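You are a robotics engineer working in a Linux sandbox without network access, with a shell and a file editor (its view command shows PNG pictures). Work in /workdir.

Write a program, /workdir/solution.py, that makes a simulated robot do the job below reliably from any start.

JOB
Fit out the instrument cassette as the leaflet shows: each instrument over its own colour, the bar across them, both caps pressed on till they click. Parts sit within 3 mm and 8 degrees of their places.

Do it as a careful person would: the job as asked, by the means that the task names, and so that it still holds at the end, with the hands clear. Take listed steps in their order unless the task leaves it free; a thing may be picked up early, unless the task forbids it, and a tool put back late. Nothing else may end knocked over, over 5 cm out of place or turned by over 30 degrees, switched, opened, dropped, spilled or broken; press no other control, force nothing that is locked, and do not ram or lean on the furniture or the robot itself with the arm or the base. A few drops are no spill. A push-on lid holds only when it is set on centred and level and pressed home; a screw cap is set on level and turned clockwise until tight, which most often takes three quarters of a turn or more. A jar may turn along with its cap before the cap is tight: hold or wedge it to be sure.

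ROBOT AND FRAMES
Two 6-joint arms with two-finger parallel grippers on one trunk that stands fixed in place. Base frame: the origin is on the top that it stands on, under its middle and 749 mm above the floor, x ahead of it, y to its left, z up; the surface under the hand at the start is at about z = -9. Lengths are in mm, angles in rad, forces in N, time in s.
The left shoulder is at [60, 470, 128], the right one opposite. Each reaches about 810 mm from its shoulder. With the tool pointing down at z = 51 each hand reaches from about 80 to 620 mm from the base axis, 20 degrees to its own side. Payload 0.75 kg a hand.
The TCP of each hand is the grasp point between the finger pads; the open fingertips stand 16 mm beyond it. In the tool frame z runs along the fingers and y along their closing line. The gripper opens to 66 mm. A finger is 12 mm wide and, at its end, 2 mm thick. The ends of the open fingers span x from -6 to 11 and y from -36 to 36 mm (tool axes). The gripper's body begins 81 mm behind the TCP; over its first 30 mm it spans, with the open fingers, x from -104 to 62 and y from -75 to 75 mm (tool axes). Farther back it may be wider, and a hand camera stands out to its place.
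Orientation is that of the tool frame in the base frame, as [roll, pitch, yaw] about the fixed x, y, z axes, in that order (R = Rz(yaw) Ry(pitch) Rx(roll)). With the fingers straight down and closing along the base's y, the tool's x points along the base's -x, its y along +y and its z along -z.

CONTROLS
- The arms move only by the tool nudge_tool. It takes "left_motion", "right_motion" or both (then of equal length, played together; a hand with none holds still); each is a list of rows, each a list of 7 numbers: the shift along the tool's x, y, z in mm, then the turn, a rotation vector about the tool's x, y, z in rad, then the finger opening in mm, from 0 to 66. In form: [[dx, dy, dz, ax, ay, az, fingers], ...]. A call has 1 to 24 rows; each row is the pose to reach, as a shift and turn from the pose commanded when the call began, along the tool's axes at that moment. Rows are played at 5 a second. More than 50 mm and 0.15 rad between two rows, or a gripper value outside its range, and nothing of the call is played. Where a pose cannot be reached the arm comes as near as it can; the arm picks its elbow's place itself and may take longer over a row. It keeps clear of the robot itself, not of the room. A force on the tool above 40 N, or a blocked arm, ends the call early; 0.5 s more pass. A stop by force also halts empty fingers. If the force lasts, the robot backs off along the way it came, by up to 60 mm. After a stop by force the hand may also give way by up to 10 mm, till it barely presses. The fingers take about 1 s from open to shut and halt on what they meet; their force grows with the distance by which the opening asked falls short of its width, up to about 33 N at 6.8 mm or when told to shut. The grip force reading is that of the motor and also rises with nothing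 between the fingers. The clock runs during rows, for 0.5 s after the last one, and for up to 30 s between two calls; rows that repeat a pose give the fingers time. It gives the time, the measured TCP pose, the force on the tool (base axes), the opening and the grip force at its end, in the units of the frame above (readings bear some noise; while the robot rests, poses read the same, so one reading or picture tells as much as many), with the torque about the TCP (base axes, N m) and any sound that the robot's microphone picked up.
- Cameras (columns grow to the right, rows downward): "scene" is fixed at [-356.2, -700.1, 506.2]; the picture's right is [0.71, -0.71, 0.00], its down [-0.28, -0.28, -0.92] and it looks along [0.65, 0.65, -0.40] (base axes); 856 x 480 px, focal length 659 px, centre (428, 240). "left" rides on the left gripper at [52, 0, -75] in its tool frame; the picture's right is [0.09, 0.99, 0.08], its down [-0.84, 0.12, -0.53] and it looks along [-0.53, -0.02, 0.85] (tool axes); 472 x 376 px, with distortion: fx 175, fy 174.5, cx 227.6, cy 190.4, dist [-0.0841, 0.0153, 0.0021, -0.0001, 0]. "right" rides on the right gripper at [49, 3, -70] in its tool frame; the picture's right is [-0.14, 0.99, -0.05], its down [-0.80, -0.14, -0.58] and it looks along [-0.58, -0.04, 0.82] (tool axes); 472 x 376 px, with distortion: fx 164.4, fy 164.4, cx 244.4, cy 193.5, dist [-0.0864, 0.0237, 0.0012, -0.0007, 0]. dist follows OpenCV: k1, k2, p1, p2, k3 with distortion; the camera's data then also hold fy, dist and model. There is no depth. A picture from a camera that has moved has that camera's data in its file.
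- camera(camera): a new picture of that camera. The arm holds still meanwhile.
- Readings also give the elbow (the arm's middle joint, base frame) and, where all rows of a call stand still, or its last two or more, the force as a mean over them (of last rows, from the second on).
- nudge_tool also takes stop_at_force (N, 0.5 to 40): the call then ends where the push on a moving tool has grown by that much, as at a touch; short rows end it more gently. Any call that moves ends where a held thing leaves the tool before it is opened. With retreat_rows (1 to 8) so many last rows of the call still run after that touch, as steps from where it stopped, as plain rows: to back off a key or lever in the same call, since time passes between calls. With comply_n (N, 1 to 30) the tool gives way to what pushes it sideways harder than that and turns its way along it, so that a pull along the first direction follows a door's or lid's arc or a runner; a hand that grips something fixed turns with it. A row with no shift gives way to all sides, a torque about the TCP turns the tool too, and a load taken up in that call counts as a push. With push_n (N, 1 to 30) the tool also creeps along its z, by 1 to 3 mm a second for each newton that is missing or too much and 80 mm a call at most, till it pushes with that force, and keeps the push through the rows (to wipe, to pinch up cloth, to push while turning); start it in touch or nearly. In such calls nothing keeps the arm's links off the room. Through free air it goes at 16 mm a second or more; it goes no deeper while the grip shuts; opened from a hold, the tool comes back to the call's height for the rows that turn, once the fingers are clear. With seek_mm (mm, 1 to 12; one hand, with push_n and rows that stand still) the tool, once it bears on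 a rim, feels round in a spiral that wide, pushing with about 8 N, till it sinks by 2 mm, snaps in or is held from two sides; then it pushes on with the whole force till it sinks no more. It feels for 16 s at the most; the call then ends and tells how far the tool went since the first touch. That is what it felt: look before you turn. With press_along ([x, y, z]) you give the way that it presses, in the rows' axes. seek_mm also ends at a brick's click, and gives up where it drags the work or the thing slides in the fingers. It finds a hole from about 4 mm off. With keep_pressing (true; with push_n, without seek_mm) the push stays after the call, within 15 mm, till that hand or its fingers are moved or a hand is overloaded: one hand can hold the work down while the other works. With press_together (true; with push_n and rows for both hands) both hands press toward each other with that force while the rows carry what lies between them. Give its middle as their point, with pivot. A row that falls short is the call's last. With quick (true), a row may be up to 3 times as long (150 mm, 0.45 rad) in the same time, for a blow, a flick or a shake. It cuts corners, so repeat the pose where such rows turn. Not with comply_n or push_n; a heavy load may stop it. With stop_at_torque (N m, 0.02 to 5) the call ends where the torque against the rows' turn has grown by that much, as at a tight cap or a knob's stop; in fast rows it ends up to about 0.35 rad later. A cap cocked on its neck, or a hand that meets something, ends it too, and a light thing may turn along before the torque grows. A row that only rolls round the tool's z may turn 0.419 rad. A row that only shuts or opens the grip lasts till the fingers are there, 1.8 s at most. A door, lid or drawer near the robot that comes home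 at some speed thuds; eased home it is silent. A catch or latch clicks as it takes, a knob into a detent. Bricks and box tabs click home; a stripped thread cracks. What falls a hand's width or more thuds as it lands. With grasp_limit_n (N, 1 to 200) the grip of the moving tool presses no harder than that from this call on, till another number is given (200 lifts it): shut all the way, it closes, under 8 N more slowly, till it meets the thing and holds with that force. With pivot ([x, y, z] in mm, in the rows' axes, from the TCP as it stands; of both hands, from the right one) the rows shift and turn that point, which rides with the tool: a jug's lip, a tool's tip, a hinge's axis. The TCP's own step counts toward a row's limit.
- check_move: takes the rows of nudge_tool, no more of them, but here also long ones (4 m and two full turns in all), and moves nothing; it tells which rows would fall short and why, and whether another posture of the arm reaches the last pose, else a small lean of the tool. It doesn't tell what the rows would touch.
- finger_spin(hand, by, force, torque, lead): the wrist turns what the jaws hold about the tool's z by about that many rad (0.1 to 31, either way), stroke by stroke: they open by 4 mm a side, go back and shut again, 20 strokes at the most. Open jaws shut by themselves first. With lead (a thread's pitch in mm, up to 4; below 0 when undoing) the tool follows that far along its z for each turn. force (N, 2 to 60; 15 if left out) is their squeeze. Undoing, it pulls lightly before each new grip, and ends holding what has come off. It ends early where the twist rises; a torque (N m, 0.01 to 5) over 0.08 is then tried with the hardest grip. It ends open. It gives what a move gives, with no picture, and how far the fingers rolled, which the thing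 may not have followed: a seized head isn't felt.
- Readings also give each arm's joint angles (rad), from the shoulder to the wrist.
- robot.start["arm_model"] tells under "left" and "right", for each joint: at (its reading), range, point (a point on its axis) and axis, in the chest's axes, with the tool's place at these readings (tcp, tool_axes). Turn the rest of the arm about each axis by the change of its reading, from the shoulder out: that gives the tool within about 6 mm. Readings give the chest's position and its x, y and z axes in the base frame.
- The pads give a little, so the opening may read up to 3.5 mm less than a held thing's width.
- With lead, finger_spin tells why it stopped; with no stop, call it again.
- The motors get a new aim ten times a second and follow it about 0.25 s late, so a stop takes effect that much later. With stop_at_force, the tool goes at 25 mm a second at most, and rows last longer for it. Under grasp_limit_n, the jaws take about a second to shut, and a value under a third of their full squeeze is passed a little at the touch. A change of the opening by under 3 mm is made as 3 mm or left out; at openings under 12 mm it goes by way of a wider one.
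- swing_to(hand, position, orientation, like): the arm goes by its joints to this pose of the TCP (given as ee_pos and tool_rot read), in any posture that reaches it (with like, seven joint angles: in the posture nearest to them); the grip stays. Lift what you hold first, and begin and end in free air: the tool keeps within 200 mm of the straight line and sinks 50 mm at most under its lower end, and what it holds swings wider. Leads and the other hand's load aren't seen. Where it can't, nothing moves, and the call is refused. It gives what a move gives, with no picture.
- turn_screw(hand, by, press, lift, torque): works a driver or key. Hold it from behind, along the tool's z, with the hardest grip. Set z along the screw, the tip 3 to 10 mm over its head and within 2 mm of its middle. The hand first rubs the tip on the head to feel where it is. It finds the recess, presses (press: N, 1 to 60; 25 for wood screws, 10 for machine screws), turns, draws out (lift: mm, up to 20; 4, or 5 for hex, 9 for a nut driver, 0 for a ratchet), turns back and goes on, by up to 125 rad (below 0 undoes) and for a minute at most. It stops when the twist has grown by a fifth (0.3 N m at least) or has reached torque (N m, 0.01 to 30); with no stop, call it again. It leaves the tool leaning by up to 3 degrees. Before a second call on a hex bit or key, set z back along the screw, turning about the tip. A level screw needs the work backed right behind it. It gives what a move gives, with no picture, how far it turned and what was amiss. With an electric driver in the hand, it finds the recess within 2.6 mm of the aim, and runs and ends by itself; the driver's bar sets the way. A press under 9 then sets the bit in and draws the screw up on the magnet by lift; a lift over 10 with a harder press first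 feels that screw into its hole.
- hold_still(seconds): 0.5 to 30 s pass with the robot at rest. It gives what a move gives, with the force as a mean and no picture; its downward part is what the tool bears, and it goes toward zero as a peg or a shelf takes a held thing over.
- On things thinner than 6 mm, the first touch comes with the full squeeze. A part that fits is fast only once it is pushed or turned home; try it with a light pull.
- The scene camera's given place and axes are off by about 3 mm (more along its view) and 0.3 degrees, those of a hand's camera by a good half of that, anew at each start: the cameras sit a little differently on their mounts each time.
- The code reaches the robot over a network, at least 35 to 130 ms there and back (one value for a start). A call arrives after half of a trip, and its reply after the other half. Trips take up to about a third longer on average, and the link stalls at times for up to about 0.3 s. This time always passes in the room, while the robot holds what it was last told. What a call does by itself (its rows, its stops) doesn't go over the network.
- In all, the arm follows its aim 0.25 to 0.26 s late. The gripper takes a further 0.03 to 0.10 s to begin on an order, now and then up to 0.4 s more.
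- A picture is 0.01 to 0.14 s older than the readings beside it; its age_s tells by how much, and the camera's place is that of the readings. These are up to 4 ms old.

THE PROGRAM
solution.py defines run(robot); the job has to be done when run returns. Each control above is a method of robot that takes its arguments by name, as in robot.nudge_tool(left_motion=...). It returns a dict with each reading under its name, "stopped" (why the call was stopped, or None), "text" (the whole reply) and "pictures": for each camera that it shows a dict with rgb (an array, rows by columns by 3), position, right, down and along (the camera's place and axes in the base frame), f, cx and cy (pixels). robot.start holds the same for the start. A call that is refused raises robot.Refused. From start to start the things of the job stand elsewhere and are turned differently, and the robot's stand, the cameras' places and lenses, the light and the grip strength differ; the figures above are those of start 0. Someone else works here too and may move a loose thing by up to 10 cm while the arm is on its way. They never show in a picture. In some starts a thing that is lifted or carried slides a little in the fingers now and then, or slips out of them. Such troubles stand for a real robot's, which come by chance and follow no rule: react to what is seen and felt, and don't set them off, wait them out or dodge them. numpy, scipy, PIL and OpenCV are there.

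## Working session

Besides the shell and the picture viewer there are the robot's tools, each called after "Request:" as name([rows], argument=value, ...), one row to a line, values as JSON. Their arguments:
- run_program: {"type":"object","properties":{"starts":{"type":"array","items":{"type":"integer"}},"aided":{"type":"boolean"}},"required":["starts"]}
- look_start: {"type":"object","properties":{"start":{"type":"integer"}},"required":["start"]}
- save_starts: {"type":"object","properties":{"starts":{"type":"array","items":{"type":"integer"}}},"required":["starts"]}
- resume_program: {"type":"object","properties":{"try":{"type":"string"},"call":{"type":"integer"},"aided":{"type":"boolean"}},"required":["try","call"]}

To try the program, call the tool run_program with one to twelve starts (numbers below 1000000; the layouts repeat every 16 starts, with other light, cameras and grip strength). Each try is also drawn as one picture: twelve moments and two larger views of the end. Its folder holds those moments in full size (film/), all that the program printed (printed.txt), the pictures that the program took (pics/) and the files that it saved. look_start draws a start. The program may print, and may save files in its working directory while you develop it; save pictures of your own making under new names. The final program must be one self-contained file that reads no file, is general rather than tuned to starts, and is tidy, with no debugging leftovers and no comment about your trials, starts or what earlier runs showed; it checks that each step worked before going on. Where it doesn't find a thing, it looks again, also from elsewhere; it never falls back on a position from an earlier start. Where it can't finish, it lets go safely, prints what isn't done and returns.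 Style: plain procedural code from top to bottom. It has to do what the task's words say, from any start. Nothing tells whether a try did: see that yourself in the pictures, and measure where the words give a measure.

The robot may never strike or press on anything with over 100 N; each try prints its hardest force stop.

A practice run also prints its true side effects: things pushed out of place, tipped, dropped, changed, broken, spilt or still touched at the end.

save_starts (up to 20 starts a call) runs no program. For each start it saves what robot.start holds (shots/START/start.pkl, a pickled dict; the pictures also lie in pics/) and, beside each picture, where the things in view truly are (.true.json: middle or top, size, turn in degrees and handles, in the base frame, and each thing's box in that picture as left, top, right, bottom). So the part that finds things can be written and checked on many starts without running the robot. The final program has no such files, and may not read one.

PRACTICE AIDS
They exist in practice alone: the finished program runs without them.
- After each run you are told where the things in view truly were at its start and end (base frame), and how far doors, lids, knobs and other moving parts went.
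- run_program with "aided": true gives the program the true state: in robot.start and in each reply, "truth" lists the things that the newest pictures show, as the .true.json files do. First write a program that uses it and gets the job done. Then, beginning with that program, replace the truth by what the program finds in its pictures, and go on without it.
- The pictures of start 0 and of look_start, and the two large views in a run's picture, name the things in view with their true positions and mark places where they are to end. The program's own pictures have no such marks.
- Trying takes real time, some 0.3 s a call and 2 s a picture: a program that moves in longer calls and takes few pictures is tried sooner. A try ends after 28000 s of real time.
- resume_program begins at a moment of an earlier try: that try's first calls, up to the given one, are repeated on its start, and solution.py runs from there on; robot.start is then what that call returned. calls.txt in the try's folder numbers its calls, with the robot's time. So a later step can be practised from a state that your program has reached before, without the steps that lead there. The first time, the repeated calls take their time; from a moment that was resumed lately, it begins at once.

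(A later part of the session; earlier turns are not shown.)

```bash
cd /workdir && cat src/70_handle.py
```

```text
# ---------------------------------------------------------------- handling

def measure_held(hand, gain):
    """Measure how the part sits in the fingers, if that raises its support by gain; return the picture.

    A cap is too small for that and is taken to sit as it was gripped.
    """
    load, picture = ARMS[hand]["load"], look(hand)
    kind, tool = load["part"]["kind"], picture["tool"]
    if kind == "cap":
        note("held", picture["id"], np.zeros(6), 0.0, 0.0); LOG.append(("fit", picture["id"], kind, tool @ load["held"], "held"))  #DBG
        return picture
    unmasked = dict(picture, free=np.pad(np.ones(np.subtract(picture["free"].shape, 6), np.float32), 3))
    unmasked["free"][int(picture["cy"] + 0.6 * picture["fy"]):] = 0
    spread = 1, 0.3, 1, 0.03 * (kind not in INSTRUMENTS), 0.025, 0.015 * (kind not in ROUND)
    place, pads = tool @ load["held"], tool @ pose((0, 0, TCP_TO_TIP - 2))
    before = fit_part([unmasked], kind, place, np.zeros(6), (1,))[1]
    place, support = fit_part([unmasked], kind, place, spread, (3, 1.5, 1), frame=pads)
    note("held", picture["id"], WORLD["edges"][1][:6] * (1, 1, 1, 1000, 1000, 1000), float(before), support)  #DBG
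    if support > max(before + gain, 0.4):
        note("changed")  #DBG
        load["held"] = inverse(tool) @ place
    LOG.append(("fit", picture["id"], kind, tool @ load["held"], "held"))  #DBG
    return picture


def hover_over(plan, opening):
    """Bring the fingers just above a part and measure it anew; return how far they have yet to sink."""
    hand, part = plan["hand"], plan["part"]
    kind, pick = part["kind"], part["place"] @ plan["approach"]
    hover = extent(kind, part["place"])[:, 2].max() + 14 - tips_of(pick)[2]
    travel(hand, raised(pick, hover + 35))
    follow(hand, [raised(pick, hover)], opening)
    picture = look(hand)
    place, support = fit_part([picture], kind, part["place"], freedom(kind, part["place"]))
    note("near", picture["id"], (inverse(part["place"]) @ place)[:3, 3], support)  #DBG
    LOG.append(("fit", picture["id"], kind, place, "near"))  #DBG
    part["tried"].append(plan["grip"])
    if support < 0.35:
        raise Setback(f"the {kind} has moved")
    part["place"] = place
    return hover


def slide(plan):
    """Slide a part along the table as planned, pressing lightly on its top with the shut fingers."""
    hover_over(plan, SLIDE_GAP)
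    hand, part = plan["hand"], plan["part"]
    path = [pose(way) @ part["place"] @ plan["approach"] for way in np.linspace((0, 0, 0), plan["way"], 6)]
    set_fingers(hand, 0)
    settle(hand, raised(path[0], 6), 1.8)
    follow(hand, [raised(tool, -3) for tool in path], step=6, free=False)
    part["place"] = pose(plan["way"]) @ part["place"]
    follow(hand, [raised(path[-1], 60)], step=20)


def pick_up(plan):
    """Grip a part as planned and lift it."""
    hand, part, width = plan["hand"], plan["part"], plan["width"]
    hover = hover_over(plan, width + plan["gap"])
    kind, place, pick = part["kind"], part["place"], part["place"] @ plan["approach"]
    for height, tolerance in ((hover - 12, 2.5), (0, 1.8)):
        if settle(hand, raised(pick, height), tolerance)[2] > 2.5 * tolerance:
            raise Setback(f"the fingers did not get round the {kind}")
    set_fingers(hand, 0)
    note("grip", WORLD["reply"][hand + "_gripper_width"], width, (inverse(pick) @ tool_pose(hand))[:3, 3])  #DBG
    if not holds(hand, width, skew=length(turn_of(inverse(plan["grip"]) @ plan["approach"]))):
        raise Setback(f"the fingers missed the {kind}")

    # The fingers have drawn the part onto their middle and squared it up.
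    miss = inverse(tool_pose(hand)) @ pick
    held = pose(miss[:3, 3] * (1, 0, 1), turn_of(miss) * (0, 1, 0)) @ inverse(plan["grip"])
    ARMS[hand]["load"] = {"part": part, "width": width, "held": held, "pick": pick}
    follow(hand, [raised(pick, height) for height in (15, max(CARRY_HEIGHT - place[2, 3], 40))], step=20, free=False)
    measure_held(hand, gain=-0.1)


def let_go(hand, tool):
    """Open the fingers a little and draw them back and up from this pose."""
    ARMS[hand]["load"], back = None, tool @ pose((0, 0, -15))
    opening = min(WORLD["reply"][hand + "_gripper_width"] + 1.5 + RELEASE_GAP, WIDE_OPEN)
    set_fingers(hand, ARMS[hand]["opening"] or opening)
    follow(hand, [drawn_in(hand, raised(back, height), margin=0.02) for height in (0, 48)], step=20)


def set_down(hand, tool):
    """Lower the held part till the tool has this pose or the fingers near the table, and let go."""
    load = ARMS[hand]["load"]
    fingers = apply(tool, hand_points(round(load["width"] + RELEASE_GAP))[0])
    tool = raised(tool, max(0, 2.5 - fingers[:, 2].min()))
    travel(hand, raised(tool, 60))
    follow(hand, [raised(tool, 10)], step=20, free=False)
    follow(hand, [raised(tool, -2)], step=6, free=False)
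    load["part"]["place"] = tool @ load["held"]
    let_go(hand, tool)


def back_off(hand):
    """After a setback, put back what a hand still holds and get it clear of the table."""
    load, tool, width = ARMS[hand]["load"], tool_pose(hand), WORLD["reply"][hand + "_gripper_width"]
    if load and width > 3:
        load["width"] = width + 1
        follow(hand, [drawn_in(hand, raised(tool, max(CARRY_HEIGHT + 15 - tips_of(tool)[2], 5)), margin=0.02)], step=20)
        set_down(hand, load["pick"])
    elif load or tips_of(tool)[2] < CARRY_HEIGHT:
        if load:
            load["part"]["place"] = pose((tool @ load["held"])[:3, 3] * (1, 1, 0))
        let_go(hand, tool)


def entry_height(kind):
    """How far above its seat a part first meets what guides it there."""
    heights = {"comb": RAIL_TOP, "bar": POST_TOP - BAR_SEAT, "cap": POST_TOP - CAP_SEAT}
    return heights.get(kind, 11 if kind in INSTRUMENTS else RIM_TOP) * WORLD["scale"]


def over_seat(hand, seat, height, offset=(0, 0)):
    """The tool pose that has the held part this high over a seat in the cassette."""
    return WORLD["cassette"] @ seat @ pose((*offset, height)) @ inverse(ARMS[hand]["load"]["held"])


def seat_miss(hand, seat):
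    """How far the two ends of the held part are from their places in a seat."""
    load = ARMS[hand]["load"]
    ends = keel(load["part"]["kind"])[[0, -1]]
    return apply(inverse(WORLD["cassette"] @ seat) @ tool_pose(hand) @ load["held"], ends) - ends


def line_up(hand):
    """Measure the held part and the cassette at once; how far the cassette has moved, nan if unseen."""
    before = cassette_box((288, 179, 0))
    seen = track_cassette(measure_held(hand, gain=0.12))
    return length(cassette_box((288, 179, 0)) - before).max() if seen else np.nan


def lower_into(hand, seat):
    """Set the held part down on its seat, again and again with a better aim till it goes in."""
    kind, clicks = ARMS[hand]["load"]["part"]["kind"], WORLD["clicks"]
    entry, aim, start = entry_height(kind), np.zeros(2), WORLD["cassette"][:3, 3]
    for attempt in range(12):
        follow(hand, [over_seat(hand, seat, entry + 8, aim)], step=20, free=attempt == 0)
        if (attempt % 2 == 0 and line_up(hand) > 10) or length(WORLD["cassette"][:3, 3] - start) > 12:
            raise Setback("the cassette has moved")
        search = 0.5 * max(attempt - 3, 0) ** 0.5 * np.array([np.cos(2.4 * attempt), np.sin(2.4 * attempt)])
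        follow(hand, [over_seat(hand, seat, entry + above, aim + search) for above in (3, -8)], step=6, free=False)
        miss = seat_miss(hand, seat)
        note("hop", attempt, aim + search, miss.ravel(), np.array(WORLD["reply"][hand + "_force"]))  #DBG
        aim = np.clip(aim - 0.4 * (miss.mean(0)[:2] - search), -3, 3)
        if miss[:, 2].mean() > entry - ({"comb": 1.5, "cap": 0}.get(kind, 3) if attempt > 1 else 3):
            continue
        follow(hand, [over_seat(hand, seat, -3, aim + search)], step=6, free=False)
        if kind in LONG:
            line_up(hand)
        miss = seat_miss(hand, seat)
        note("down", miss.ravel(), np.array(WORLD["reply"][hand + "_force"]))  #DBG
        down = miss[:, 2].max() < {"bar": 13, "cap": 3.5}.get(kind, 6) or WORLD["clicks"] > clicks
        if down and (kind not in INSTRUMENTS or abs(miss[0, 0]) < 1.3):
            return aim + search
    raise Setback(f"the {kind} does not go into its place")


def press_till_click(hand, home, clicks):
    """Press down ever harder till more than so many clicks have been heard or the tool slips below home."""
    start = tool_pose(hand)
    for depth in range(6, 37, 3):
        sunk = home[2, 3] - tool_pose(hand)[2, 3]
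        if WORLD["clicks"] > clicks or sunk > 4 or WORLD["reply"][hand + "_force"][2] > 33:
            break
        follow(hand, [raised(start, -depth)], step=4, free=False)
        note("press", depth, (tool_pose(hand) - start)[:3, 3], np.array(WORLD["reply"][hand + "_force"]))  #DBG
    relax(hand)


def press_on_top(hand, part, tool, clicks):
    """Press a cap that sits loosely on its post home with the tips of the shut fingers."""
    tool = pose(apply(part["place"], size_of("cap") * (0, 0, 1)) - tips_of(tool)) @ tool
    follow(hand, [raised(tool, 30)], 0)
    settle(hand, raised(tool, 10), 1.5)
    follow(hand, [tool], step=6, free=False)
    press_till_click(hand, tool, clicks)
    follow(hand, [raised(tool, 50)], step=20)


def sits(kind, place, seat):
    """Whether a measured pose is that of a seat in the cassette."""
    misses = [inverse(WORLD["cassette"] @ seat) @ copy for copy in turned_copies(kind, place)]
    miss = max(misses, key=np.trace)
    shift, turn = middle_of(kind, miss) - middle_of(kind, pose()), turn_of(miss) * (1, 1, kind not in ROUND)
    return np.all(abs(shift) < (2.6, 2.6, 3.8 if kind in GREY else 3)) and length(turn) < 0.12


def check_seated(hand, part, tool):
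    """See from either side of a tool pose whether a part sits in its seat."""
    kind, pictures = part["kind"], [view_of(part, hand, tool, (0, 90 * side, 0)) for side in (-1, 1)]
    for picture in pictures:
        view = locate_cassette(picture)
        if view is not None:
            picture["view"] = WORLD["cassette"] @ view
        else: note("no cassette", picture["id"])  #DBG
    spread = 3, 3, 4, 0.005 * (kind not in INSTRUMENTS), 0.015, 0.05 * (kind not in ROUND)
    frame, floor = raised(part["place"], 0.8 * size_of(kind)[2]), entry_height(kind) if part["seat"][2, 3] < 1 else -1
    place, support = fit_part(pictures, kind, part["place"], spread, frame=frame, floor=floor)
    LOG.extend(("fit", picture["id"], kind, place, "check") for picture in pictures)  #DBG
    note("check", picture["id"], WORLD["edges"][1][:6] * (1, 1, 1, 1000, 1000, 1000), support)  #DBG
    return support > {"bar": 0.36, "black": 0.43}.get(kind, 0.5) and sits(kind, place, part["seat"])


def put_in(hand, seat):
    """Carry the held part to its seat in the cassette, set it in, let go and make sure that it sits."""
    part, clicks = ARMS[hand]["load"]["part"], WORLD["clicks"]
    for x, y, z in ((0, 0, 0), (0, 0, 20), (-30, 0, 20), (0, 30 * SIDES[hand], 20)):
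        travel(hand, pose((x, y, z)) @ over_seat(hand, seat, CARRY_HEIGHT - seat[2, 3]))
        if line_up(hand) < 5:
            break
    else:
        raise Setback("the cassette is not where it was")
    aim = lower_into(hand, seat)
    tool = over_seat(hand, seat, 0, aim)
    if part["kind"] == "cap":
        press_till_click(hand, tool, clicks)
    part["place"], part["seat"] = WORLD["cassette"] @ seat, seat
    let_go(hand, tool)
    if part["kind"] == "cap" and WORLD["clicks"] > clicks:
        return
    if not check_seated(hand, part, tool):
        raise Setback(f"the {part['kind']} does not sit right")
    if part["kind"] == "cap":
        press_on_top(hand, part, tool, clicks)
        if WORLD["clicks"] == clicks:
            raise Setback("the cap has not clicked")
```

```bash
cd /workdir && cat src/90_run.py; cat dev/lg.py
```

```text
# ---------------------------------------------------------------- the job

def wake(robot):
    """Set up the state from the first readings, with rough guesses for what is still unseen."""
    WORLD.clear()
    WORLD.update(robot=robot, table=-5.0, scale=1.0, cassette=pose((340, 50, FLOOR_HEIGHT), (0, 0, -np.pi / 2)),
                 parts=[], walls=[], leaflets=[], rails=[], obstacles=[], clicks=0, working="left")
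    for hand in SIDES:
        ARMS[hand] = {"opening": WIDE_OPEN, "load": None, "lag": JOINT_LAG.copy(), "errors": 0 * ARM_ERRORS,
                      "tints": np.ones((1, 3))}
    take_readings(robot.start, restart=True)
    for hand, arm in ARMS.items():
        arm["mount"] = inverse(forward_kinematics(hand, arm["joints"])) @ stated_pose(robot.start["pictures"][hand])


def leaflet_steps(colours):
    """The kinds of part and their seats in the cassette, in the order of the leaflet."""
    steps = [("comb", (SLOTS[3], y, 0)) for y in (COMB_ROW, -COMB_ROW)]
    steps += [(kind, (x, 0, INSTRUMENT_SEAT)) for kind, x in zip(colours, SLOTS)]
    steps += [*POCKETS.items(), ("bar", (SLOTS[3], 0, BAR_SEAT))]
    steps += [("cap", (x, 0, CAP_SEAT)) for x in POSTS]
    return [(kind, pose(np.multiply(spot, WORLD["scale"]), (0, 0, np.pi / 2 * (kind in INSTRUMENTS))))
            for kind, spot in steps]


def prepare():
    """Calibrate the arms, find everything and return the steps to take."""
    for hand in SIDES:
        park(hand)
    steps = leaflet_steps(slot_colours(calibrate()))
    WORLD["leaflets"] = find_leaflets(np.vstack([look_ahead(hand) for hand in SIDES]))
    survey([kind for kind, _ in steps])
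    return steps


def best_plan(parts, seat):
    """The best first move for getting one of these parts into a seat; its hand gets the table."""
    plans = [plan for part in parts for plan in [plan_step(part, seat)] if plan]
    if not plans:
        raise RuntimeError("the next part is out of reach" if parts else "the next part was not found")
    plan = min(plans, key=lambda plan: plan["cost"])
    note_obstacles(but=plan["part"])
    take_turn(plan["hand"])
    return plan


def fit_in(kind, seat):
    """Get a part of this kind into a seat. After a setback or a move on the table, look for it afresh."""
    parts = [part for part in WORLD["parts"] if part["kind"] == kind and "seat" not in part]
    for attempt in range(10):
        note("====", kind)  #DBG
        try:
            if attempt:
                back_off(WORLD["working"])
                find_cassette(WORLD["working"])
                if find_again(parts[0]):
                    return
            plan = best_plan(parts, seat)
            parts = [plan["part"]]
            look_over(plan["part"], plan["hand"], plan["part"]["place"] @ plan["approach"])
            plan = best_plan(parts, seat)
            note("plan", plan["hand"], plan["cost"], plan["grip"][:3, 3], plan["approach"][:3, 2], plan["grip"][:3, 0])  #DBG
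            if "way" in plan:
                slide(plan)
                continue
            pick_up(plan)
            if "seat" in plan:
                return put_in(plan["hand"], plan["seat"])
            set_down(plan["hand"], plan["target"] @ inverse(ARMS[plan["hand"]]["load"]["held"]))
        except (Setback, WORLD["robot"].Refused) as setback:
            print(round(WORLD["reply"]["time_s"]), end=" "); note("SETBACK", setback)  #DBG
            print(f"Trying again: {setback}")
    raise RuntimeError(f"the {kind} could not be fitted")


def retire():
    """Put down whatever is held and take both hands clear."""
    for hand in sorted(SIDES, key=lambda hand: hand != WORLD["working"]):
        for _ in range(3):
            try:
                back_off(hand)
                park(hand)
                break
            except (Setback, WORLD["robot"].Refused) as setback:
                print(f"While clearing the hands: {setback}")


def run(robot):
    """Do the job, or as much of it as can be done in order, and leave the hands clear."""
    wake(robot)
    steps = leaflet_steps(INSTRUMENTS)
    try:
        steps = prepare()
        while steps:
            fit_in(*steps[0])
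            steps.pop(0)
        print("The cassette is fitted out.")
    except Exception as trouble:
        print(traceback.format_exc()[-500:])  #DBG
        print(f"Stopped, as {trouble}. Not fitted: {', '.join(kind for kind, _ in steps)}.")
    retire()


job = run  #DBG
def run(robot):  #DBG
    try: job(robot)  #DBG
    except Exception: print(traceback.format_exc()[-500:])  #DBG
    note("cpu", time.process_time())  #DBG
    pickle.dump(LOG, open("log.pkl", "wb"))  #DBG
    open("notes.txt", "w").write("".join("%.0f %s\n" % e[1:] for e in LOG if e[0] == "note"))  #DBG
import pickle,time,glob,sys,numpy as np,cv2
sys.path.insert(0,'/workdir/dev')
import sol
from sol import *
from mont import mont
np.set_printoptions(precision=2,suppress=True,linewidth=170)
def show(ims,cols=2,sc=1.0,f='a'): mont([np.ascontiguousarray(i[...,::-1]) for i in ims],f'/workdir/v/{f}.png',cols,sc)
def load(run,s=None,r_prime=True):
    d=glob.glob('/workdir/runs/%03d_start%s'%(run,'*' if s is None else s))[0]
    L=pickle.load(open(d+'/log.pkl','rb')); LOG.clear()
    for e in L:
        if e[0]=='cal': WORLD.update(e[2],reply={'time_s':0},walls=[]); ARMS.update(e[3])
    P=[dict(e[1],truth=e[2]) for e in L if e[0]=='pic']
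    for a in ARMS.values(): a['tints']=np.ones((1,3))
    if r_prime and len(P)>35: [prep(dict(P[i])) for i in (23,24,25,30,31,32)]
    return L,P
def notes():
    for e in LOG:
        if e[0]=='note': print(e[2])
    LOG.clear()
from cam import ruler
def plane(p,F,x0,x1,y0,y1,res,step=10,gain=1,gamma=1):
    X,Y=np.meshgrid(np.arange(x0,x1,res),np.arange(y1,y0,-res))
    im=sample(p['rgb'],project(p,apply(inverse(p['view'])@F,np.dstack([X,Y,0*X]))))
    im=np.clip((im/255.)**gamma*255*gain,0,255).astype(np.uint8)
    return ruler(im,x0,y1,res,step) if step else im
def old6():
    load(11); from cam import pics
    P=pics('006_start0')
    for k,p in enumerate(P):
        h=p['hand']=p['name']; p['joints']=inverse_kinematics(h,stated_pose(p)@inverse(ARMS[h]['mount'])); p['view']=camera_pose(p,ARMS[h]['errors'],WORLD['table']); p['tool']=tool_pose(h,p['joints']); p['width']=p['read'][h+'_gripper_width']; p['id']=k
    return P
SIDE=np.array([[1,0,0,0],[0,0,-1,0],[0,1,0,0],[0,0,0,1.]])
def at(x,y,yaw,z=0): return pose((x,y,z),(0,0,np.radians(yaw)))
def prep(p):
    p['free']=free_of_fingers(p); p['colour']=balanced(p); return p
def truth(P): return list({(t['name'],round(t['centre'][0]/5),round(t['centre'][1]/5)):t for p in P for t in p['truth'] or []}.values())
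def edge(p):
    im=p['rgb'].copy(); m=p['free'].astype(np.uint8); im[m!=cv2.dilate(m,np.ones((3,3)))]=(255,0,0); return im
SURV=[(10,0),(12,1),(12,3),(12,4),(12,9),(12,10),(12,11),(12,12),(12,14)]
def overlay(p,k,place,n=300,pad=14,edges=True,m=None):
    tc=inverse(p['view'])@place; pts=outline(k,place,p['view'][:3,3])[0]; px=project(p,apply(tc,pts)); q=np.clip(px[px[:,0]>-1e3],0,(471,375))
    if not len(q): return np.zeros((n,m or n,3),np.uint8)
    m=m or n; c=(q.min(0)+q.max(0))/2; z=min(m/(np.ptp(q[:,0])+2*pad),n/(np.ptp(q[:,1])+2*pad)); A=np.array([[z,0,m/2-c[0]*z],[0,z,n/2-c[1]*z]])
    im=cv2.warpAffine(p['rgb'],A,(m,n),flags=cv2.INTER_CUBIC)
    for a in px: cv2.circle(im,tuple(np.int32(16*(A@np.r_[a,1]))),10,(255,255,0) if k!='yellow' else (0,0,255),-1,cv2.LINE_AA,4)
    return im
def label(im,t): cv2.putText(im,t,(3,14),0,.45,(255,255,255),1,cv2.LINE_AA); return im
```

```bash
cd /workdir && cat src/00_head.py src/10_geometry.py src/20_motion.py
```

```text
"""Fit out the instrument cassette: combs, instruments, accessories, bar, caps.

The arms are soft and misread their joints, so each is first calibrated against the
perforated floor of the cassette. The hand cameras then survey the table. Every part is
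measured close up, gripped, measured again in the fingers, lined up with its place,
lowered till it is seated, and checked after the fingers have let go.

Poses are 4 x 4 matrices in mm. The world is the base frame with z = 0 on the table.
The cassette's frame lies in the middle of its floor, with x toward the pockets.
A part's "place" is its pose in the world, its "seat" its pose in the cassette, and
"held" its pose in the tool's frame. "Support" tells how well a picture bears a pose out.
"""
import collections
import functools
import itertools
import pickle, time, traceback  #DBG

import cv2
import numpy as np
from scipy.optimize import linear_sum_assignment
from scipy.spatial import ConvexHull, cKDTree
from scipy.spatial.transform import Rotation

# The robot.
SIDES = {"left": 1, "right": -1}
SHOULDER = np.array([60, 470, 128.1])
UPPER_ARM = np.array([59.5, 0, 300])
FOREARM = 300
WRIST_TO_TCP = 199.8
TCP_TO_TIP = 16
JOINT_LOW = np.array([-2.9, -1.7, 0.45, -1.4, 0.25, -3.0])
JOINT_HIGH = np.array([2.9, 1.17, 2.95, 1.4, 2.15, 3.0])
JOINT_LAG = np.array([[-1.5, -36, -14, -2, -6, -3], [1.5, -1, 2, 2, 5, 3]]) / 1000  # going down, up
WIDE_OPEN, PICK_GAP, NARROW_GAP, RELEASE_GAP, SLIDE_GAP = 66, 16, 7, 8, 30
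PITCHES = (0, 0.17, -0.17, 0.33, -0.33, 0.47, -0.47, 0.6, -0.6, -0.75)  # about the closing line
LEANS = (0, 0.15, -0.15, 0.3, -0.3, 0.45, -0.45)  # along the closing line
# Sections of a finger: tool z, its span in x, its span in y beyond half the opening.
FINGER = np.array([(16, -4, 6, 0, 1.5), (0, -9, 10, 1, 8), (-20, -15, 14, 2, 16),
                   (-38, -22, 19, 3.5, 23), (-52, -26, 28, 4, 25), (-68, -22, 22, 4, 25)])
# The hand's rail, camera, bracket and wrist, as spans along the tool's x, y and z.
HAND_BODY = [((-30, 30), (-75, 75), (-105, -70)), ((30, 66), (-24, 24), (-110, -68)),
             ((-115, -30), (-24, 24), (-135, -88)), ((-42, 42), (-42, 42), (-240, -110))]
# Points of the tool, and how far the robot keeps each of them from the axis of the arm's base.
KEEP_OUT = np.array([(0, 37, -26, 137), (0, -37, -26, 137), (0, 16, -87, 157), (0, -16, -87, 157)])
# Expected size of an arm's errors: joint zeros, camera shift and turn, base shift and tilt.
ARM_ERRORS = np.array([0.05] * 6 + [1.5, 1.5, 2.5] + [0.003] * 3 + [2, 2, 2] + [0.008] * 2)

# The cassette, at a kit scale of 1.
HOLE_PITCH = np.array([6.734, 6.863])
HOLE_COUNT = np.array([40, 23])
FIRST_HOLE = np.array([-131.3, -75.25])
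FLOOR_HEIGHT = 4
SLOTS = -104.8 + 26 * np.arange(7)
PATCH_ROW = 63.5
COMB_ROW = 32.9
POSTS = (-130.8, 77.2)
POCKETS = {"dispenser": (114.6, -55.8, 0), "bur holder": (114.6, 0, 0), "pot": (114.6, 55.9, 0)}
INSTRUMENT_SEAT, BAR_SEAT, CAP_SEAT = 9.5, 21, 34
RAIL_TOP, RIM_TOP, POST_TOP = 5, 8, 42.5

# The parts: length, width and height; the spans of their hue (degrees), saturation and
# brightness against the table; the mix of red, green and blue that sets them off.
Kind = collections.namedtuple("Kind", "size hues saturations values contrast")
HANDLE = (108, 11, 11)
KINDS = {
    "comb": Kind((184.7, 13.3, 20.3), (168, 196), (0.36, 1), (0.2, 1.5), (-2.4, 1, 1)),
    "red": Kind(HANDLE, (-1, 13), (0.56, 1), (0.5, 4), (1, -1.2, 0)),
    "orange": Kind(HANDLE, (20, 34), (0.74, 1), (0.7, 4), (1, 0, -1)),
    "yellow": Kind(HANDLE, (42, 58), (0.62, 1), (0.6, 4), (0, 1, -1)),
    "green": Kind(HANDLE, (112, 150), (0.38, 1), (0.35, 4), (-1.7, 1.5, 0)),
    "blue": Kind(HANDLE, (208, 236), (0.45, 1), (0.4, 4), (-1.2, 0, 1)),
    "purple": Kind(HANDLE, (260, 296), (0.34, 1), (0.35, 4), (0, -1.5, 1.3)),
    "bur holder": Kind((35.2, 20.5, 27.8), (-27, -10), (0.4, 1), (0.4, 4), (1.3, -1.5, 0)),
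    "bar": Kind((223, 15.3, 11.4), (-180, 180), (0, 0.15), (0.2, 0.69), (-0.8, -0.8, -0.8)),
    "black": Kind(HANDLE, (-180, 180), (0, 0.25), (0, 0.48), (-1, -1, -1)),
    "pot": Kind((28.2, 28.2, 33), (17, 33), (0.68, 1), (0.3, 4), (1, 0, -1.2)),
    "dispenser": Kind((26.5, 26.5, 31.3), (10, 65), (0.06, 0.24), (1.05, 4), (1.2, 0.6, -0.6)),
    "cap": Kind((19.4, 19.4, 15.5), (10, 65), (0.06, 0.24), (0.95, 4), (1.2, 0.6, -0.6)),
}
INSTRUMENTS = ("red", "orange", "yellow", "green", "blue", "purple", "black")
LONG = ("comb", "bar", *INSTRUMENTS)
WHITE, GREY, ROUND = ("dispenser", "cap"), ("bar", "black"), ("pot", "cap")
SHADES = np.array([(0.5, 2), (0.5, 0), (0.5, -2)])  # from red, green and blue to light and warmth
# The bends of the instruments' tips, the same at both ends. The red one has its mirror at +x.
BENT_TIP = (72, 78 - 4j)
TIPS = {"orange": (66, 78 - 5.5j), "yellow": (66, 72.5 - 4j, 78 + 3j), "green": (66, 72 + 2.7j, 77.5 - 2.7j)}
# Where a hole, a ring or the burs mark one face of a part.
MARKS = {"bar": (104, 0, 11.4), "bur holder": (0, 0, 33.5), "cap": (0, 0, 0),
         "dispenser": (0, 0, 31.3), "pot": (0, 0, 33)}
TEETH = (-65, -39, -13, 13, 39, 65)
RACK_HEIGHT, CARRY_HEIGHT, SLIDE = 13.5, 62, 60

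SHARP_EDGE = 0.2  # the contrast from which an edge counts in full
MAP_CELL = 2.0  # the size of a cell in maps of the table

ARMS = {}  # by hand: command, joints, opening, lags and errors
WORLD = {}  # robot, latest reply, kit scale, cassette, leaflet and parts
LOG = []  #DBG


def note(*items):  #DBG
    LOG.append(("note", WORLD["reply"]["time_s"], " ".join(np.array2string(np.asarray(i), precision=2, suppress_small=True, max_line_width=200) if isinstance(i, (np.ndarray, float)) else str(i) for i in items)))  #DBG


# ---------------------------------------------------------------- geometry

def pose(shift=(0, 0, 0), turn=(0, 0, 0)):
    """The pose with this position and rotation vector."""
    matrix = np.eye(4)
    matrix[:3, :3] = cv2.Rodrigues(np.array(turn, float))[0]
    matrix[:3, 3] = shift
    return matrix


def inverse(matrix):
    return np.linalg.inv(matrix)


def apply(matrix, points):
    return np.asarray(points, float) @ matrix[:3, :3].T + matrix[:3, 3]


def turn_of(matrix):
    return Rotation.from_matrix(matrix[:3, :3]).as_rotvec()


def yaw_of(matrix):
    return np.arctan2(matrix[1, 0], matrix[0, 0])


def raised(matrix, height):
    return pose((0, 0, height)) @ matrix


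def length(vectors):
    return np.linalg.norm(vectors, axis=-1)


def levelled(matrix):
    return pose(matrix[:3, 3], (0, 0, yaw_of(matrix)))


def upright(matrix):
    return matrix[2, 2] > 0.9


def tips_of(tool):
    return apply(tool, (0, 0, TCP_TO_TIP))


def pointing_down(point, yaw=0.0, lean=(0, 0)):
    """A tool pose at point, its wrist leaning toward x and y by the given angles."""
    return pose(point, (-lean[1], lean[0], 0)) @ pose(turn=(0, 0, yaw)) @ np.diag([-1, 1, -1, 1])


def solve(residuals, spread, rounds=3, start=None):
    """Robust least squares for unknowns that are expected to be within spread of zero."""
    spread = np.asarray(spread, float)
    unit = np.eye(len(spread))
    x = np.zeros(len(spread)) if start is None else start / spread
    for _ in range(rounds):
        misfit = residuals(x * spread)
        slopes = np.array([residuals((x + 1e-4 * e) * spread) - misfit for e in unit]) / 1e-4
        weighted = slopes / (1 + (misfit / max(2.5, 3 * np.median(abs(misfit)))) ** 2)
        x -= np.linalg.solve(weighted @ slopes.T + unit, weighted @ misfit + x)
    return x * spread


def shoulder(hand):
    return SHOULDER * (1, SIDES[hand], 1)


def forward_kinematics(hand, q):
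    """The tool's pose at these joint angles, for an arm without errors."""
    return (pose(shoulder(hand), (0, 0, q[0])) @ pose(turn=(0, q[1], 0))
            @ pose(UPPER_ARM, (0, q[2], 0)) @ pose((0, 0, FOREARM), (0, 0, q[3]))
            @ pose(turn=(0, q[4], 0)) @ pose((0, 0, WRIST_TO_TCP), (0, 0, q[5])))


def inverse_kinematics(hand, tool):
    """Joint angles for a tool pose; the elbow comes out straight where it is too far."""
    x, y, z = tool[:3, 3] - WRIST_TO_TCP * tool[:3, 2] - shoulder(hand)
    upper, crook = length(UPPER_ARM), np.arctan2(UPPER_ARM[0], UPPER_ARM[2])
    cosine = (x * x + y * y + z * z - upper ** 2 - FOREARM ** 2) / (2 * upper * FOREARM)
    bend = np.arccos(np.clip(cosine, -1, 1))
    waist = np.arctan2(y, x)
    slope = (np.arctan2(np.hypot(x, y), z)
             - np.arctan2(FOREARM * np.sin(bend), upper + FOREARM * np.cos(bend)))
    wrist = pose(turn=(0, -slope - bend, 0)) @ pose(turn=(0, 0, -waist)) @ tool
    return np.array([waist, slope - crook, bend + crook, np.arctan2(wrist[1, 2], wrist[0, 2]),
                     np.arccos(np.clip(wrist[2, 2], -1, 1)), np.arctan2(wrist[2, 1], -wrist[2, 0])])


def arm_base(hand, errors, table):
    """What takes poses from an arm's nominal base frame to the world."""
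    centre = shoulder(hand)
    return pose(centre + errors[12:15] - (0, 0, table), (*errors[15:], 0)) @ pose(-centre)


def tool_pose(hand, joints=None):
    """Where the tool truly is at these joint readings, by default the present ones."""
    arm = ARMS[hand]
    joints = arm["joints"] if joints is None else joints
    return (arm_base(hand, arm["errors"], WORLD["table"])
            @ forward_kinematics(hand, joints + arm["errors"][:6]))


def joints_for(hand, tool):
    """The joint readings at which the tool truly has this pose."""
    errors = ARMS[hand]["errors"]
    base = arm_base(hand, errors, WORLD["table"])
    return inverse_kinematics(hand, inverse(base) @ tool) - errors[:6]


def reachable(hand, tool, margin=0.06):
    """Whether all joints stay this far within their limits at a tool pose."""
    joints = joints_for(hand, tool)
    return np.all(joints > JOINT_LOW + margin) and np.all(joints < JOINT_HIGH - margin)


def box(size, shift=(0, 0, 0)):
    """The corners of a box that stands on the middle of its bottom."""
    return np.array(list(itertools.product((-0.5, 0.5), (-0.5, 0.5), (0, 1)))) * size + shift


# ---------------------------------------------------------------- motion

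class Setback(Exception):
    """A step went wrong in a way that a fresh attempt may put right."""


def take_readings(reply, restart=False):
    """Note a reply's joint angles. After a stop, commands go on from about the measured poses."""
    WORLD["reply"] = reply
    WORLD["clicks"] += "snap" in str(reply.get("heard"))
    for hand, arm in ARMS.items():
        turn = Rotation.from_euler("xyz", reply[hand + "_tool_rot"]).as_rotvec()
        to_tool, mirror = inverse(pose(reply[hand + "_ee_pos"], turn)), -SIDES[hand]
        joints = np.delete(reply[hand + "_joint angles"], 2) * (mirror, 1, 1, mirror, 1, mirror)

        def misfit(x):
            miss = to_tool @ forward_kinematics(hand, joints + x)
            return np.r_[miss[:3, 3] / 0.12, turn_of(miss) / 0.0009]

        arm["joints"] = joints + solve(misfit, [0.0007] * 6, rounds=2)
        if restart:
            arm.update(command=arm["joints"], adrift=True)


def renew_command(hand):
    """Command the present pose outright, so that further moves start from a known command."""
    aim = forward_kinematics(hand, ARMS[hand]["command"])
    take_readings(WORLD["robot"].swing_to(
        hand=hand, position=aim[:3, 3].tolist(), like=WORLD["reply"][hand + "_joint angles"],
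        orientation=Rotation.from_matrix(aim[:3, :3]).as_euler("xyz").tolist()))
    ARMS[hand]["adrift"] = False


def rows_for(hand, commands, opening):
    """The arguments of a call that takes a hand through these joint commands."""
    origin, rows, last = inverse(forward_kinematics(hand, ARMS[hand]["command"])), [], np.zeros(3)
    for joints in commands:
        move = origin @ forward_kinematics(hand, joints)
        turn = turn_of(move)
        last = turn if length(turn - last) < np.pi else turn * (1 - 2 * np.pi / length(turn))
        rows.append(np.r_[move[:3, 3], last, opening].tolist())
    return {hand + "_motion": rows}


def holds(hand, width, skew=0):
    """Whether the shut fingers have something this wide between them, askew by up to this angle."""
    return -4.5 < WORLD["reply"][hand + "_gripper_width"] - width < 1.8 + 15 * skew


def drive(hand, commands, opening=None, step=45, rest=0):
    """Move through joint commands, in rows of at most step mm, then rest for some rows."""
    arm = ARMS[hand]
    arm["opening"] = arm["opening"] if opening is None else opening
    path = [arm["command"]]
    for goal in commands:
        start = path[-1]
        trace = [forward_kinematics(hand, q) for q in np.linspace(start, goal, 7)]
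        pieces = [inverse(a) @ b for a, b in zip(trace, trace[1:])]
        count = 1 + int(6 * max(max(length(p[:3, 3]) / step, length(turn_of(p)) / 0.14) for p in pieces))
        path += list(np.linspace(start, goal, count + 1)[1:])
    path = path[1:] + path[-1:] * rest
    while path:
        reply = WORLD["robot"].nudge_tool(**rows_for(hand, path[:24], arm["opening"]))
        arm["command"], path = path[:24][-1], path[24:]
        stop = reply["stopped"] or ("out of reach" in reply["text"] and "out of reach")
        take_readings(reply, restart=bool(stop))
        LOG.append(("move", hand, arm["command"], arm["joints"], {k: v for k, v in reply.items() if k != "pictures"}))  #DBG
        if reply.get("heard"): note("heard", reply["heard"])  #DBG
        if stop:
            raise Setback(f"the {hand} arm stopped: {stop}")
        if arm["load"] and not holds(hand, arm["load"]["width"]):
            raise Setback(f"the {hand} hand lost its part")


def lags(hand, q):
    """By how much each joint trails its command when it goes down and when it goes up."""
    return ARMS[hand]["lag"] * (1, 0.6 * (np.sin(q[1] + 0.2) + np.sin(q[1] + q[2])), 1, 1, 1, 1)


def follow(hand, poses, opening=None, step=45, free=True):
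    """Move through true tool poses, leading each joint by what friction makes it lag.

    After a move through free air, what is still missing corrects those lags.
    """
    arm = ARMS[hand]
    joints, lead, commands = arm["joints"], arm["command"] - arm["joints"], []
    for tool in poses:
        if not reachable(hand, tool, margin=0):
            raise Setback(f"the {hand} arm cannot reach that far")
        goal = joints_for(hand, tool)
        moving, way = abs(goal - joints) > 0.0015, (goal > joints).astype(int)
        for q in (joints, goal) if abs(goal - joints).max() > 0.02 else (goal,):
            lead = np.where(moving, lags(hand, q)[way, range(6)], lead)
            commands.append(q + lead)
        joints = goal
    drive(hand, commands, opening, step, rest=1 + int(abs(joints - arm["joints"]).max() > 0.1))
    if free and not arm["adrift"]:
        arm["lag"][way, range(6)] += 0.2 * moving * np.clip(joints - arm["joints"], -0.015, 0.015)
    LOG.append(("goal", hand, joints, poses[-1], tool_pose(hand)))  #DBG


def settle(hand, tool, tolerance):
    """Go gently to a pose, aiming off by a share of each miss; return the last miss."""
    aim = tool
    for _ in range(3):
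        follow(hand, [aim], step=15, free=False)
        miss = tips_of(tool_pose(hand)) - tips_of(tool)
        if length(miss) < tolerance or miss[2] > 8:
            break
        aim = pose(-0.4 * np.clip(miss, -4, 4)) @ aim
    note("settle", _ + 1, miss)  #DBG
    return miss


def relax(hand):
    """Stop pressing on anything, without moving."""
    joints = ARMS[hand]["joints"]
    drive(hand, [joints + lags(hand, joints).mean(0)], step=10)


def set_fingers(hand, opening):
    drive(hand, [], opening, rest=3)
```

```bash
cd /workdir && cat src/60_parts.py; cat runs/037_start89/notes.txt | cut -c1-200 | tail -50
```

```text
# ---------------------------------------------------------------- finding the parts

def likeness(colours, kind):
    """How much each of these balanced colours looks like a kind of part, from 0 to 1."""
    hue, saturation, value = cv2.split(cv2.cvtColor(np.maximum(colours, 0), cv2.COLOR_RGB2HSV))
    _, hues, saturations, values, _ = KINDS[kind]
    hue = (hue - np.mean(hues) + 180) % 360 + np.mean(hues) - 180
    misses = ((hue - np.clip(hue, *hues)) * np.maximum(saturation, 0.15) / 3,
              (saturation - np.clip(saturation, *saturations)) / (0.02 + 0.12 * np.clip(saturation, *saturations)),
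              (value / np.clip(value + 1e-3, *values) - 1) / 0.15)
    return np.exp(-sum(miss ** 2 for miss in misses)).astype(np.float32)


def overhead_views(pictures, grid):
    """For each picture, its colours at the points of a grid and how well it sees them."""
    views = []
    for picture in pictures:
        pixels = pixels_of(picture, grid)
        away = picture["view"][:3, 3] - grid
        weight = (sample(picture["free"], pixels) > 0.9) * (away[..., 2] / length(away)) ** 5
        views.append((sample(picture["colour"], pixels), weight))
    return views


def extent(kind, place, margin=0):
    """The corners of a box round a part, an instrument's tips included."""
    size = (158, 12, 11) if kind in INSTRUMENTS else np.add(KINDS[kind].size, (0, 0, 13 * (kind == "bur holder")))
    return apply(place, box(np.multiply(size, WORLD["scale"]) + 2 * margin, (0, 0, -margin)))


def best_matches(alike, clutter, size):
    """Score, cell and yaw of the best spots that are alike over this size and clear around it."""
    cells = np.argwhere(alike - 0.8 * cv2.GaussianBlur(clutter, (0, 0), size[1] / 2) > 0.25)[:, ::-1]
    cells = np.r_[cells[::1 + len(cells) // 6000], [(0, 0)]]
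    along, (end, side) = np.linspace(-1, 1, 12), size[:2] / 2 + 7
    middle = along * (size[0] / 2 - size[1] / 4)
    lines = np.r_[middle + 1j * (size[1] / 2 - 3.5) * (-1) ** np.arange(12),
                  middle + 1j * side, middle - 1j * side, 2j * along + end, 2j * along - end] / MAP_CELL
    yaws, scores = np.arange(0, np.pi, 6 / size[0]), []
    for probes in np.outer(np.exp(1j * yaws), lines):
        probes = cells[:, None] + np.c_[probes.real, probes.imag]
        around = sample(clutter, probes[:, 12:]).reshape(-1, 2, 2, 12).mean(3).max(2)
        scores.append(sample(alike, probes[:, :12]).mean(1) - around @ (0.6, 0.2))
    yaws, scores, matches = yaws[np.argmax(scores, axis=0)], np.max(scores, axis=0), []
    while scores.max() > 0.15 and len(matches) < 6:
        best = scores.argmax()
        matches.append((scores[best], cells[best], yaws[best]))
        away = (cells - cells[best]) @ (1, 1j) * np.exp(-1j * yaws[best]) * MAP_CELL
        scores[(abs(away.real) < end) & (abs(away.imag) < side)] = 0
    return matches


def vacancy(xs, ys, taken):
    """A map over this grid that is 0 under the taken hulls and 1 elsewhere."""
    vacant = np.ones((len(ys), len(xs)), np.float32)
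    for hull in taken:
        cv2.fillConvexPoly(vacant, cv2.convexHull(np.int32((np.array(hull)[:, :2] - (xs[0], ys[0])) / MAP_CELL)), 0)
    return vacant


def spot_parts(pictures, kinds, taken, least):
    """Kind and pose of those of these parts that show well enough on the table, off the taken hulls."""
    xs, ys = np.arange(10, 720, MAP_CELL), np.arange(-560, 720, MAP_CELL)
    views = {z: overhead_views(pictures, np.dstack(np.meshgrid(xs, ys, z))) for z in (11, 21)}
    found = []
    for kind in sorted(kinds, key=list(KINDS).index):
        size, vacant = size_of(kind), vacancy(xs, ys, taken + [extent(*part, 4) for part in found])
        foot = RACK_HEIGHT * WORLD["scale"] * (kind in INSTRUMENTS)
        colours, weights = zip(*views[11 if foot + size[2] < 22 else 21])
        shares = np.float32(weights / (sum(weights) + 0.02))
        clutter = alike = sum(likeness(c, kind) * share for c, share in zip(colours, shares))
        if kind in ("bar", "dispenser", "cap"):
            gaudy = sum((np.ptp(c, axis=2) > 0.3 * c.max(2)) * share for c, share in zip(colours, shares))
            clutter = np.maximum(alike, 1.3 * gaudy)
        candidates, neighbours = [], [place[:3, 3] for other, place in found if other in INSTRUMENTS]
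        for score, (i, j), yaw in best_matches(alike * vacant, clutter, size):
            place = pose((xs[i], ys[j], foot), (0, 0, yaw))
            best = [k for k in np.argsort(-shares[:, j, i])[:3] if shares[k, j, i] > 0]
            place = best_fit([pictures[best[0]]], kind, nearby(kind, place), freedom(kind, place))[0]
            fits = [fit_part([pictures[k]], kind, place, freedom(kind, place)) for k in best]
            support = np.average([fit[1] for fit in fits], weights=shares[best, j, i])
            if kind == "black" and neighbours:
                support *= 1 - 0.3 * (length(np.array(neighbours) - place[:3, 3]).min() > 150)
            candidates.append((score ** 0.5 * support, max(fits, key=lambda fit: fit[1])[0]))
        score, place = max(candidates, key=lambda candidate: candidate[0], default=(0, None))
        note("spot", kind, *["%.2f@%d,%d" % (c[0], *c[1][:2, 3]) for c in sorted(candidates, key=lambda c: -c[0])[:3]])  #DBG
        if score > least:
            found.append((kind, right_way_round(pictures, kind, place) if kind in INSTRUMENTS else place))
    return found


def nearby(kind, place):
    """Poses round a rough one, close enough together for a fit to start from."""
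    if kind in LONG:
        return [place @ pose((x, 0, 0)) for x in (0, -12, 12, -25, 25)]
    yaws = (0,) if kind in ROUND else (0, 0.5, -0.5)
    return [pose(place[:3, 3] + (x, y, 0), (0, 0, yaw)) @ pose(-place[:3, 3]) @ place
            for x, y in ((0, 0), (6, 0), (-6, 0), (0, 6), (0, -6)) for yaw in yaws]


def best_fit(pictures, kind, guesses, spread):
    """The best pose and its support among fits that start from these guesses."""
    best = guesses[0], 0
    for guess in guesses:
        best = max(best, fit_part(pictures, kind, guess, spread), key=lambda fit: fit[1])
        if best[1] > 0.88:
            break
    return best


def freedom(kind, place):
    """How far the shift and turn of a part that lies at rest may differ from a rough guess."""
    if kind in INSTRUMENTS:
        return 10, 10, 0.1, 0, 0.003, 0.2
    return 10, 10, 0.05, 0, 0, 0.2 * (kind not in ROUND or abs(place[2, 2]) < 0.9)


def off_ground(kind, place):
    """How high a part's lowest point is above the table or the cassette's floor."""
    inside = np.all(abs(middle_of(kind, inverse(WORLD["cassette"]) @ place)[:2]) < (144, 89))
    return apply(place, np.vstack(shape_of(kind)[0]))[:, 2].min() - FLOOR_HEIGHT * inside


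def tumbled(kind, place, quarters):
    """A pose turned about the part's middle by so many quarter turns about its x and y axes."""
    middle = pose(size_of(kind) * (0, 0, 0.5))
    return place @ middle @ pose(turn=np.pi / 2 * np.r_[quarters, 0]) @ inverse(middle)


def surprise(place, expected):
    """How much less a match counts for lying far from where the part is expected."""
    return max(length(place[:3, 3] - expected[:3, 3]) - 130, 0) / 700


def fit_at_rest(pictures, kind, guesses):
    """The best pose, on the ground or on top of something, and its support. The first guess is the likeliest."""
    fits, reaches = [], (9, 6, 3, 1.5)
    for guess in guesses:
        gap, spread = off_ground(kind, guess), freedom(kind, guess)
        if gap < 6:
            fits.append((*fit_part(pictures, kind, raised(guess, -gap), spread, reaches), 0.06))
        if gap > 0:
            roll, pitch = 0.02 * (kind not in (*INSTRUMENTS, "bar")), 0.1 if kind in LONG else 0.02
            frame = pose(middle_of(kind, guess), (0, 0, yaw_of(guess)))
            place, support = fit_part(pictures, kind, guess, (8, 8, 5, roll, pitch, spread[5]), reaches, frame)
            fits.append((place, support * (off_ground(kind, place) > -3), 0))
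    return max(fits, key=lambda fit: fit[1] + fit[2] - surprise(fit[0], guesses[0]))[:2]


def mark_contrast(pictures, kind, place):
    """How clearly the hole, ring or burs that mark one face of a part show where this pose has them."""
    mark, contrasts = np.multiply(MARKS[kind], WORLD["scale"]), []
    for picture in pictures:
        eye = apply(inverse(place), picture["view"][:3, 3]) - mark
        across = (1, 0, 0) if kind == "bur holder" else np.cross(eye, (0, 0, 1)) / length(eye[:2])
        line = mark + np.outer(np.linspace(-0.38, 0.38, 21) * size_of(kind)[1], across)
        pixels = pixels_of(picture, line[None], place)
        if eye[2] * np.sign(mark[2] - 1) > 0.25 * length(eye) and sample(picture["free"], pixels).min() > 0.9:
            contrasts.append(np.ptp(log_light(picture, pixels)))
    return np.mean(contrasts) if contrasts else 0.28 * (kind not in ("bar", "bur holder"))


def how_it_lies(pictures, kind, rough, taken):
    """Pose and support of a part near a rough pose but off the taken hulls, on any face and on top of anything."""
    xs, ys = middle_of(kind, rough)[:2, None] + np.arange(-190, 190, MAP_CELL)
    size, guesses = size_of(kind), [levelled(rough)]
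    shifts, yaws = [pose((x, 0, 0)) for x in (0, 15, -15)], [pose(turn=(0, 0, 0.8 * i)) for i in range(4)]
    changes = shifts if kind in LONG else yaws
    faces = [(0, 0), (1, 0), (2, 0), (3, 0)] if kind == "comb" else [(0, 0), (1, 0), (0, 1)]
    faces = faces[:1 if kind in INSTRUMENTS else None if kind in ("comb", "bur holder") else 2]
    for z in (7, 17, 27, 37):
        views = overhead_views(pictures, np.dstack(np.meshgrid(xs, ys, z)))
        alike = np.float32(sum(likeness(c, kind) * (w > 0) for c, w in views) / (sum(w > 0 for _, w in views) + 0.01))
        for _, (i, j), yaw in best_matches(alike * vacancy(xs, ys, taken), alike, size)[:2]:
            place = pose((xs[i], ys[j], z - size[2] / 2), (0, 0, yaw))
            guesses += [tumbled(kind, place @ change, face) for change in changes for face in faces]
    place, support = fit_at_rest(pictures, kind, guesses)
    if kind not in MARKS:
        return place, support

    # Several faces give much the same outline; the marked one tells them apart.
    turns = [(0, 0), (2, 0), (1, 0), (3, 0), (0, 1), (0, 3)][:{"bar": 4, "dispenser": 6}.get(kind, 2)]
    place = max((tumbled(kind, place, turn) for turn in turns), key=lambda copy: mark_contrast(pictures, kind, copy))
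    place, again = fit_at_rest(pictures, kind, [place])
    return place, max(support, again)


def right_way_round(pictures, kind, place):
    """An instrument's pose, turned end for end if its steel tips show that it lies that way."""
    if kind == "red":
        tips = np.r_[72 + 6 * np.exp(1j * np.r_[0.7:2.4:10j, -0.7:-2.4:10j]), -77:-68:6j]
    else:
        bends = TIPS.get(kind, BENT_TIP)
        tips = np.concatenate([np.linspace(a, b, 8) for a, b in zip(bends, bends[1:])])
        tips = np.r_[tips, -tips.conj()]
    plane = np.dstack(np.meshgrid(np.arange(-90, 90, 0.5), np.arange(-16, 16, 0.5), 5.5)) * WORLD["scale"]
    spots = 2 * (np.outer((1, -1), tips) + 90 + 16j)
    votes = np.zeros(2)
    for picture in pictures:
        pixels = pixels_of(picture, plane, place)
        light = log_light(picture, pixels)
        lines = abs(light - cv2.GaussianBlur(light, (0, 0), 3))
        seen = cv2.erode(sample(picture["free"], pixels), np.ones((15, 15))) > 0.9
        votes += sample((np.minimum(lines, 0.15) - 0.015) * seen, np.dstack([spots.real, spots.imag])).mean(1)
    note("way", kind, 100 * votes)  #DBG
    return place @ pose(turn=(0, 0, np.pi * votes.argmax()))


80 misfits [383.43   6.52   4.  ] -97.21
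80 left [ -7.19  -9.51  -6.8  -30.22 -21.28 -12.63  -0.82   0.83   2.85  -1.45   1.29   1.21  -0.04   1.59  -0.13  -1.79  13.09]
80 right [-14.33  -7.29   1.58   6.4   36.14  51.78  -0.31  -0.35   3.12  -0.35  -0.21   0.16   0.04  -1.59   0.16  -1.24   6.12]
80 patches [359.64  20.47  44.39 129.66 216.96 272.41  13.6 ] [0.68 0.8  0.87 0.57 0.68 0.52 0.06] [0.92 1.16 1.13 0.7  0.89 0.79 0.3 ]
98 leaflet 384 422 [524.08   0.13   0.59] [-272.07  233.75] 279.22
149 spot comb 0.99@173,4 0.98@251,-183
149 spot comb 0.98@251,-183
149 spot red 0.94@351,265
149 way red [-0.81  3.31]
149 spot orange 0.94@322,461 0.09@175,-377 0.06@246,-403
149 way orange [ 7.37 -1.45]
149 spot yellow 0.95@355,228
149 way yellow [0.83 5.26]
149 spot green 0.98@333,383
149 way green [13.63  3.99]
149 spot blue 0.99@339,344
149 way blue [16.11  2.62]
149 spot purple 0.98@327,422
149 way purple [19.51  2.64]
149 spot bur holder 0.97@387,-396
149 spot bar 0.91@291,-293 0.19@278,561 0.19@536,532
149 spot black 0.86@346,305 0.45@426,150 0.42@560,-531
149 way black [ 6.17 13.42]
149 spot pot 0.84@225,-370 0.20@411,-519 0.14@364,-514
149 spot dispenser 0.83@504,-297 0.27@490,-28 0.21@519,357
149 spot cap 0.79@491,-37 0.77@527,353 0.21@480,561
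149 spot cap 0.77@527,353 0.21@480,561 0.20@22,583
149 edge 0.09 [372.12 560.38] -0.13
149 ==== dispenser
162 over 36 [ 0.13 -0.11  0.01] 0.94
162 plan right 7.71 [-7.25  0.   28.62] [ 0.45  0.   -0.89] [-0.89  0.   -0.45]
165 near 37 [4.61 0.08 0.01] 0.03
165 SETBACK the dispenser has moved
165 ==== dispenser
172 cassette 38 (array([0, 0]), array([-45.,   0.]), 353) [np.int64(321)] [-0.14 -0.43 -0.13] [0.67 0.12 0.77]
172 travel [ 5.21 15.  ]
189 lies 39 [ 594.16 -283.32    0.26] [ 0. -0.  1.] 0.79
189 travel [-0.01 15.  ]
210 lies 43 [ 594.39 -283.4     0.45] [-0.  0.  1.] 0.74
268 spot dispenser 0.77@594,-282 0.37@388,98 0.32@461,133
282 lies 61 [ 594.33 -283.46    0.55] [ 0. -0.  1.] 0.75
282 spot dispenser 0.37@388,98 0.32@461,133 0.32@384,71
305 lies 65 [347.61 -84.55  16.85] [ 0.  1. -0.] 0.74
333 lies 69 [443.66 -76.36   4.12] [-0. -0.  1.] 0.51
333 spot dispenser 0.32@461,133 0.32@384,71 0.24@30,579
357 lies 73 [440.68 -29.15  19.42] [ 0.02 -0.07  1.  ] 0.86
383 lies 77 [318.69 -97.47   3.72] [0. 0. 1.] 0.72
442 spot dispenser 0.76@594,-283 0.32@388,70 0.29@581,-290
456 lies 95 [ 594.53 -283.24    0.42] [ 0. -0.  1.] 0.77
468 cpu 57.61
```

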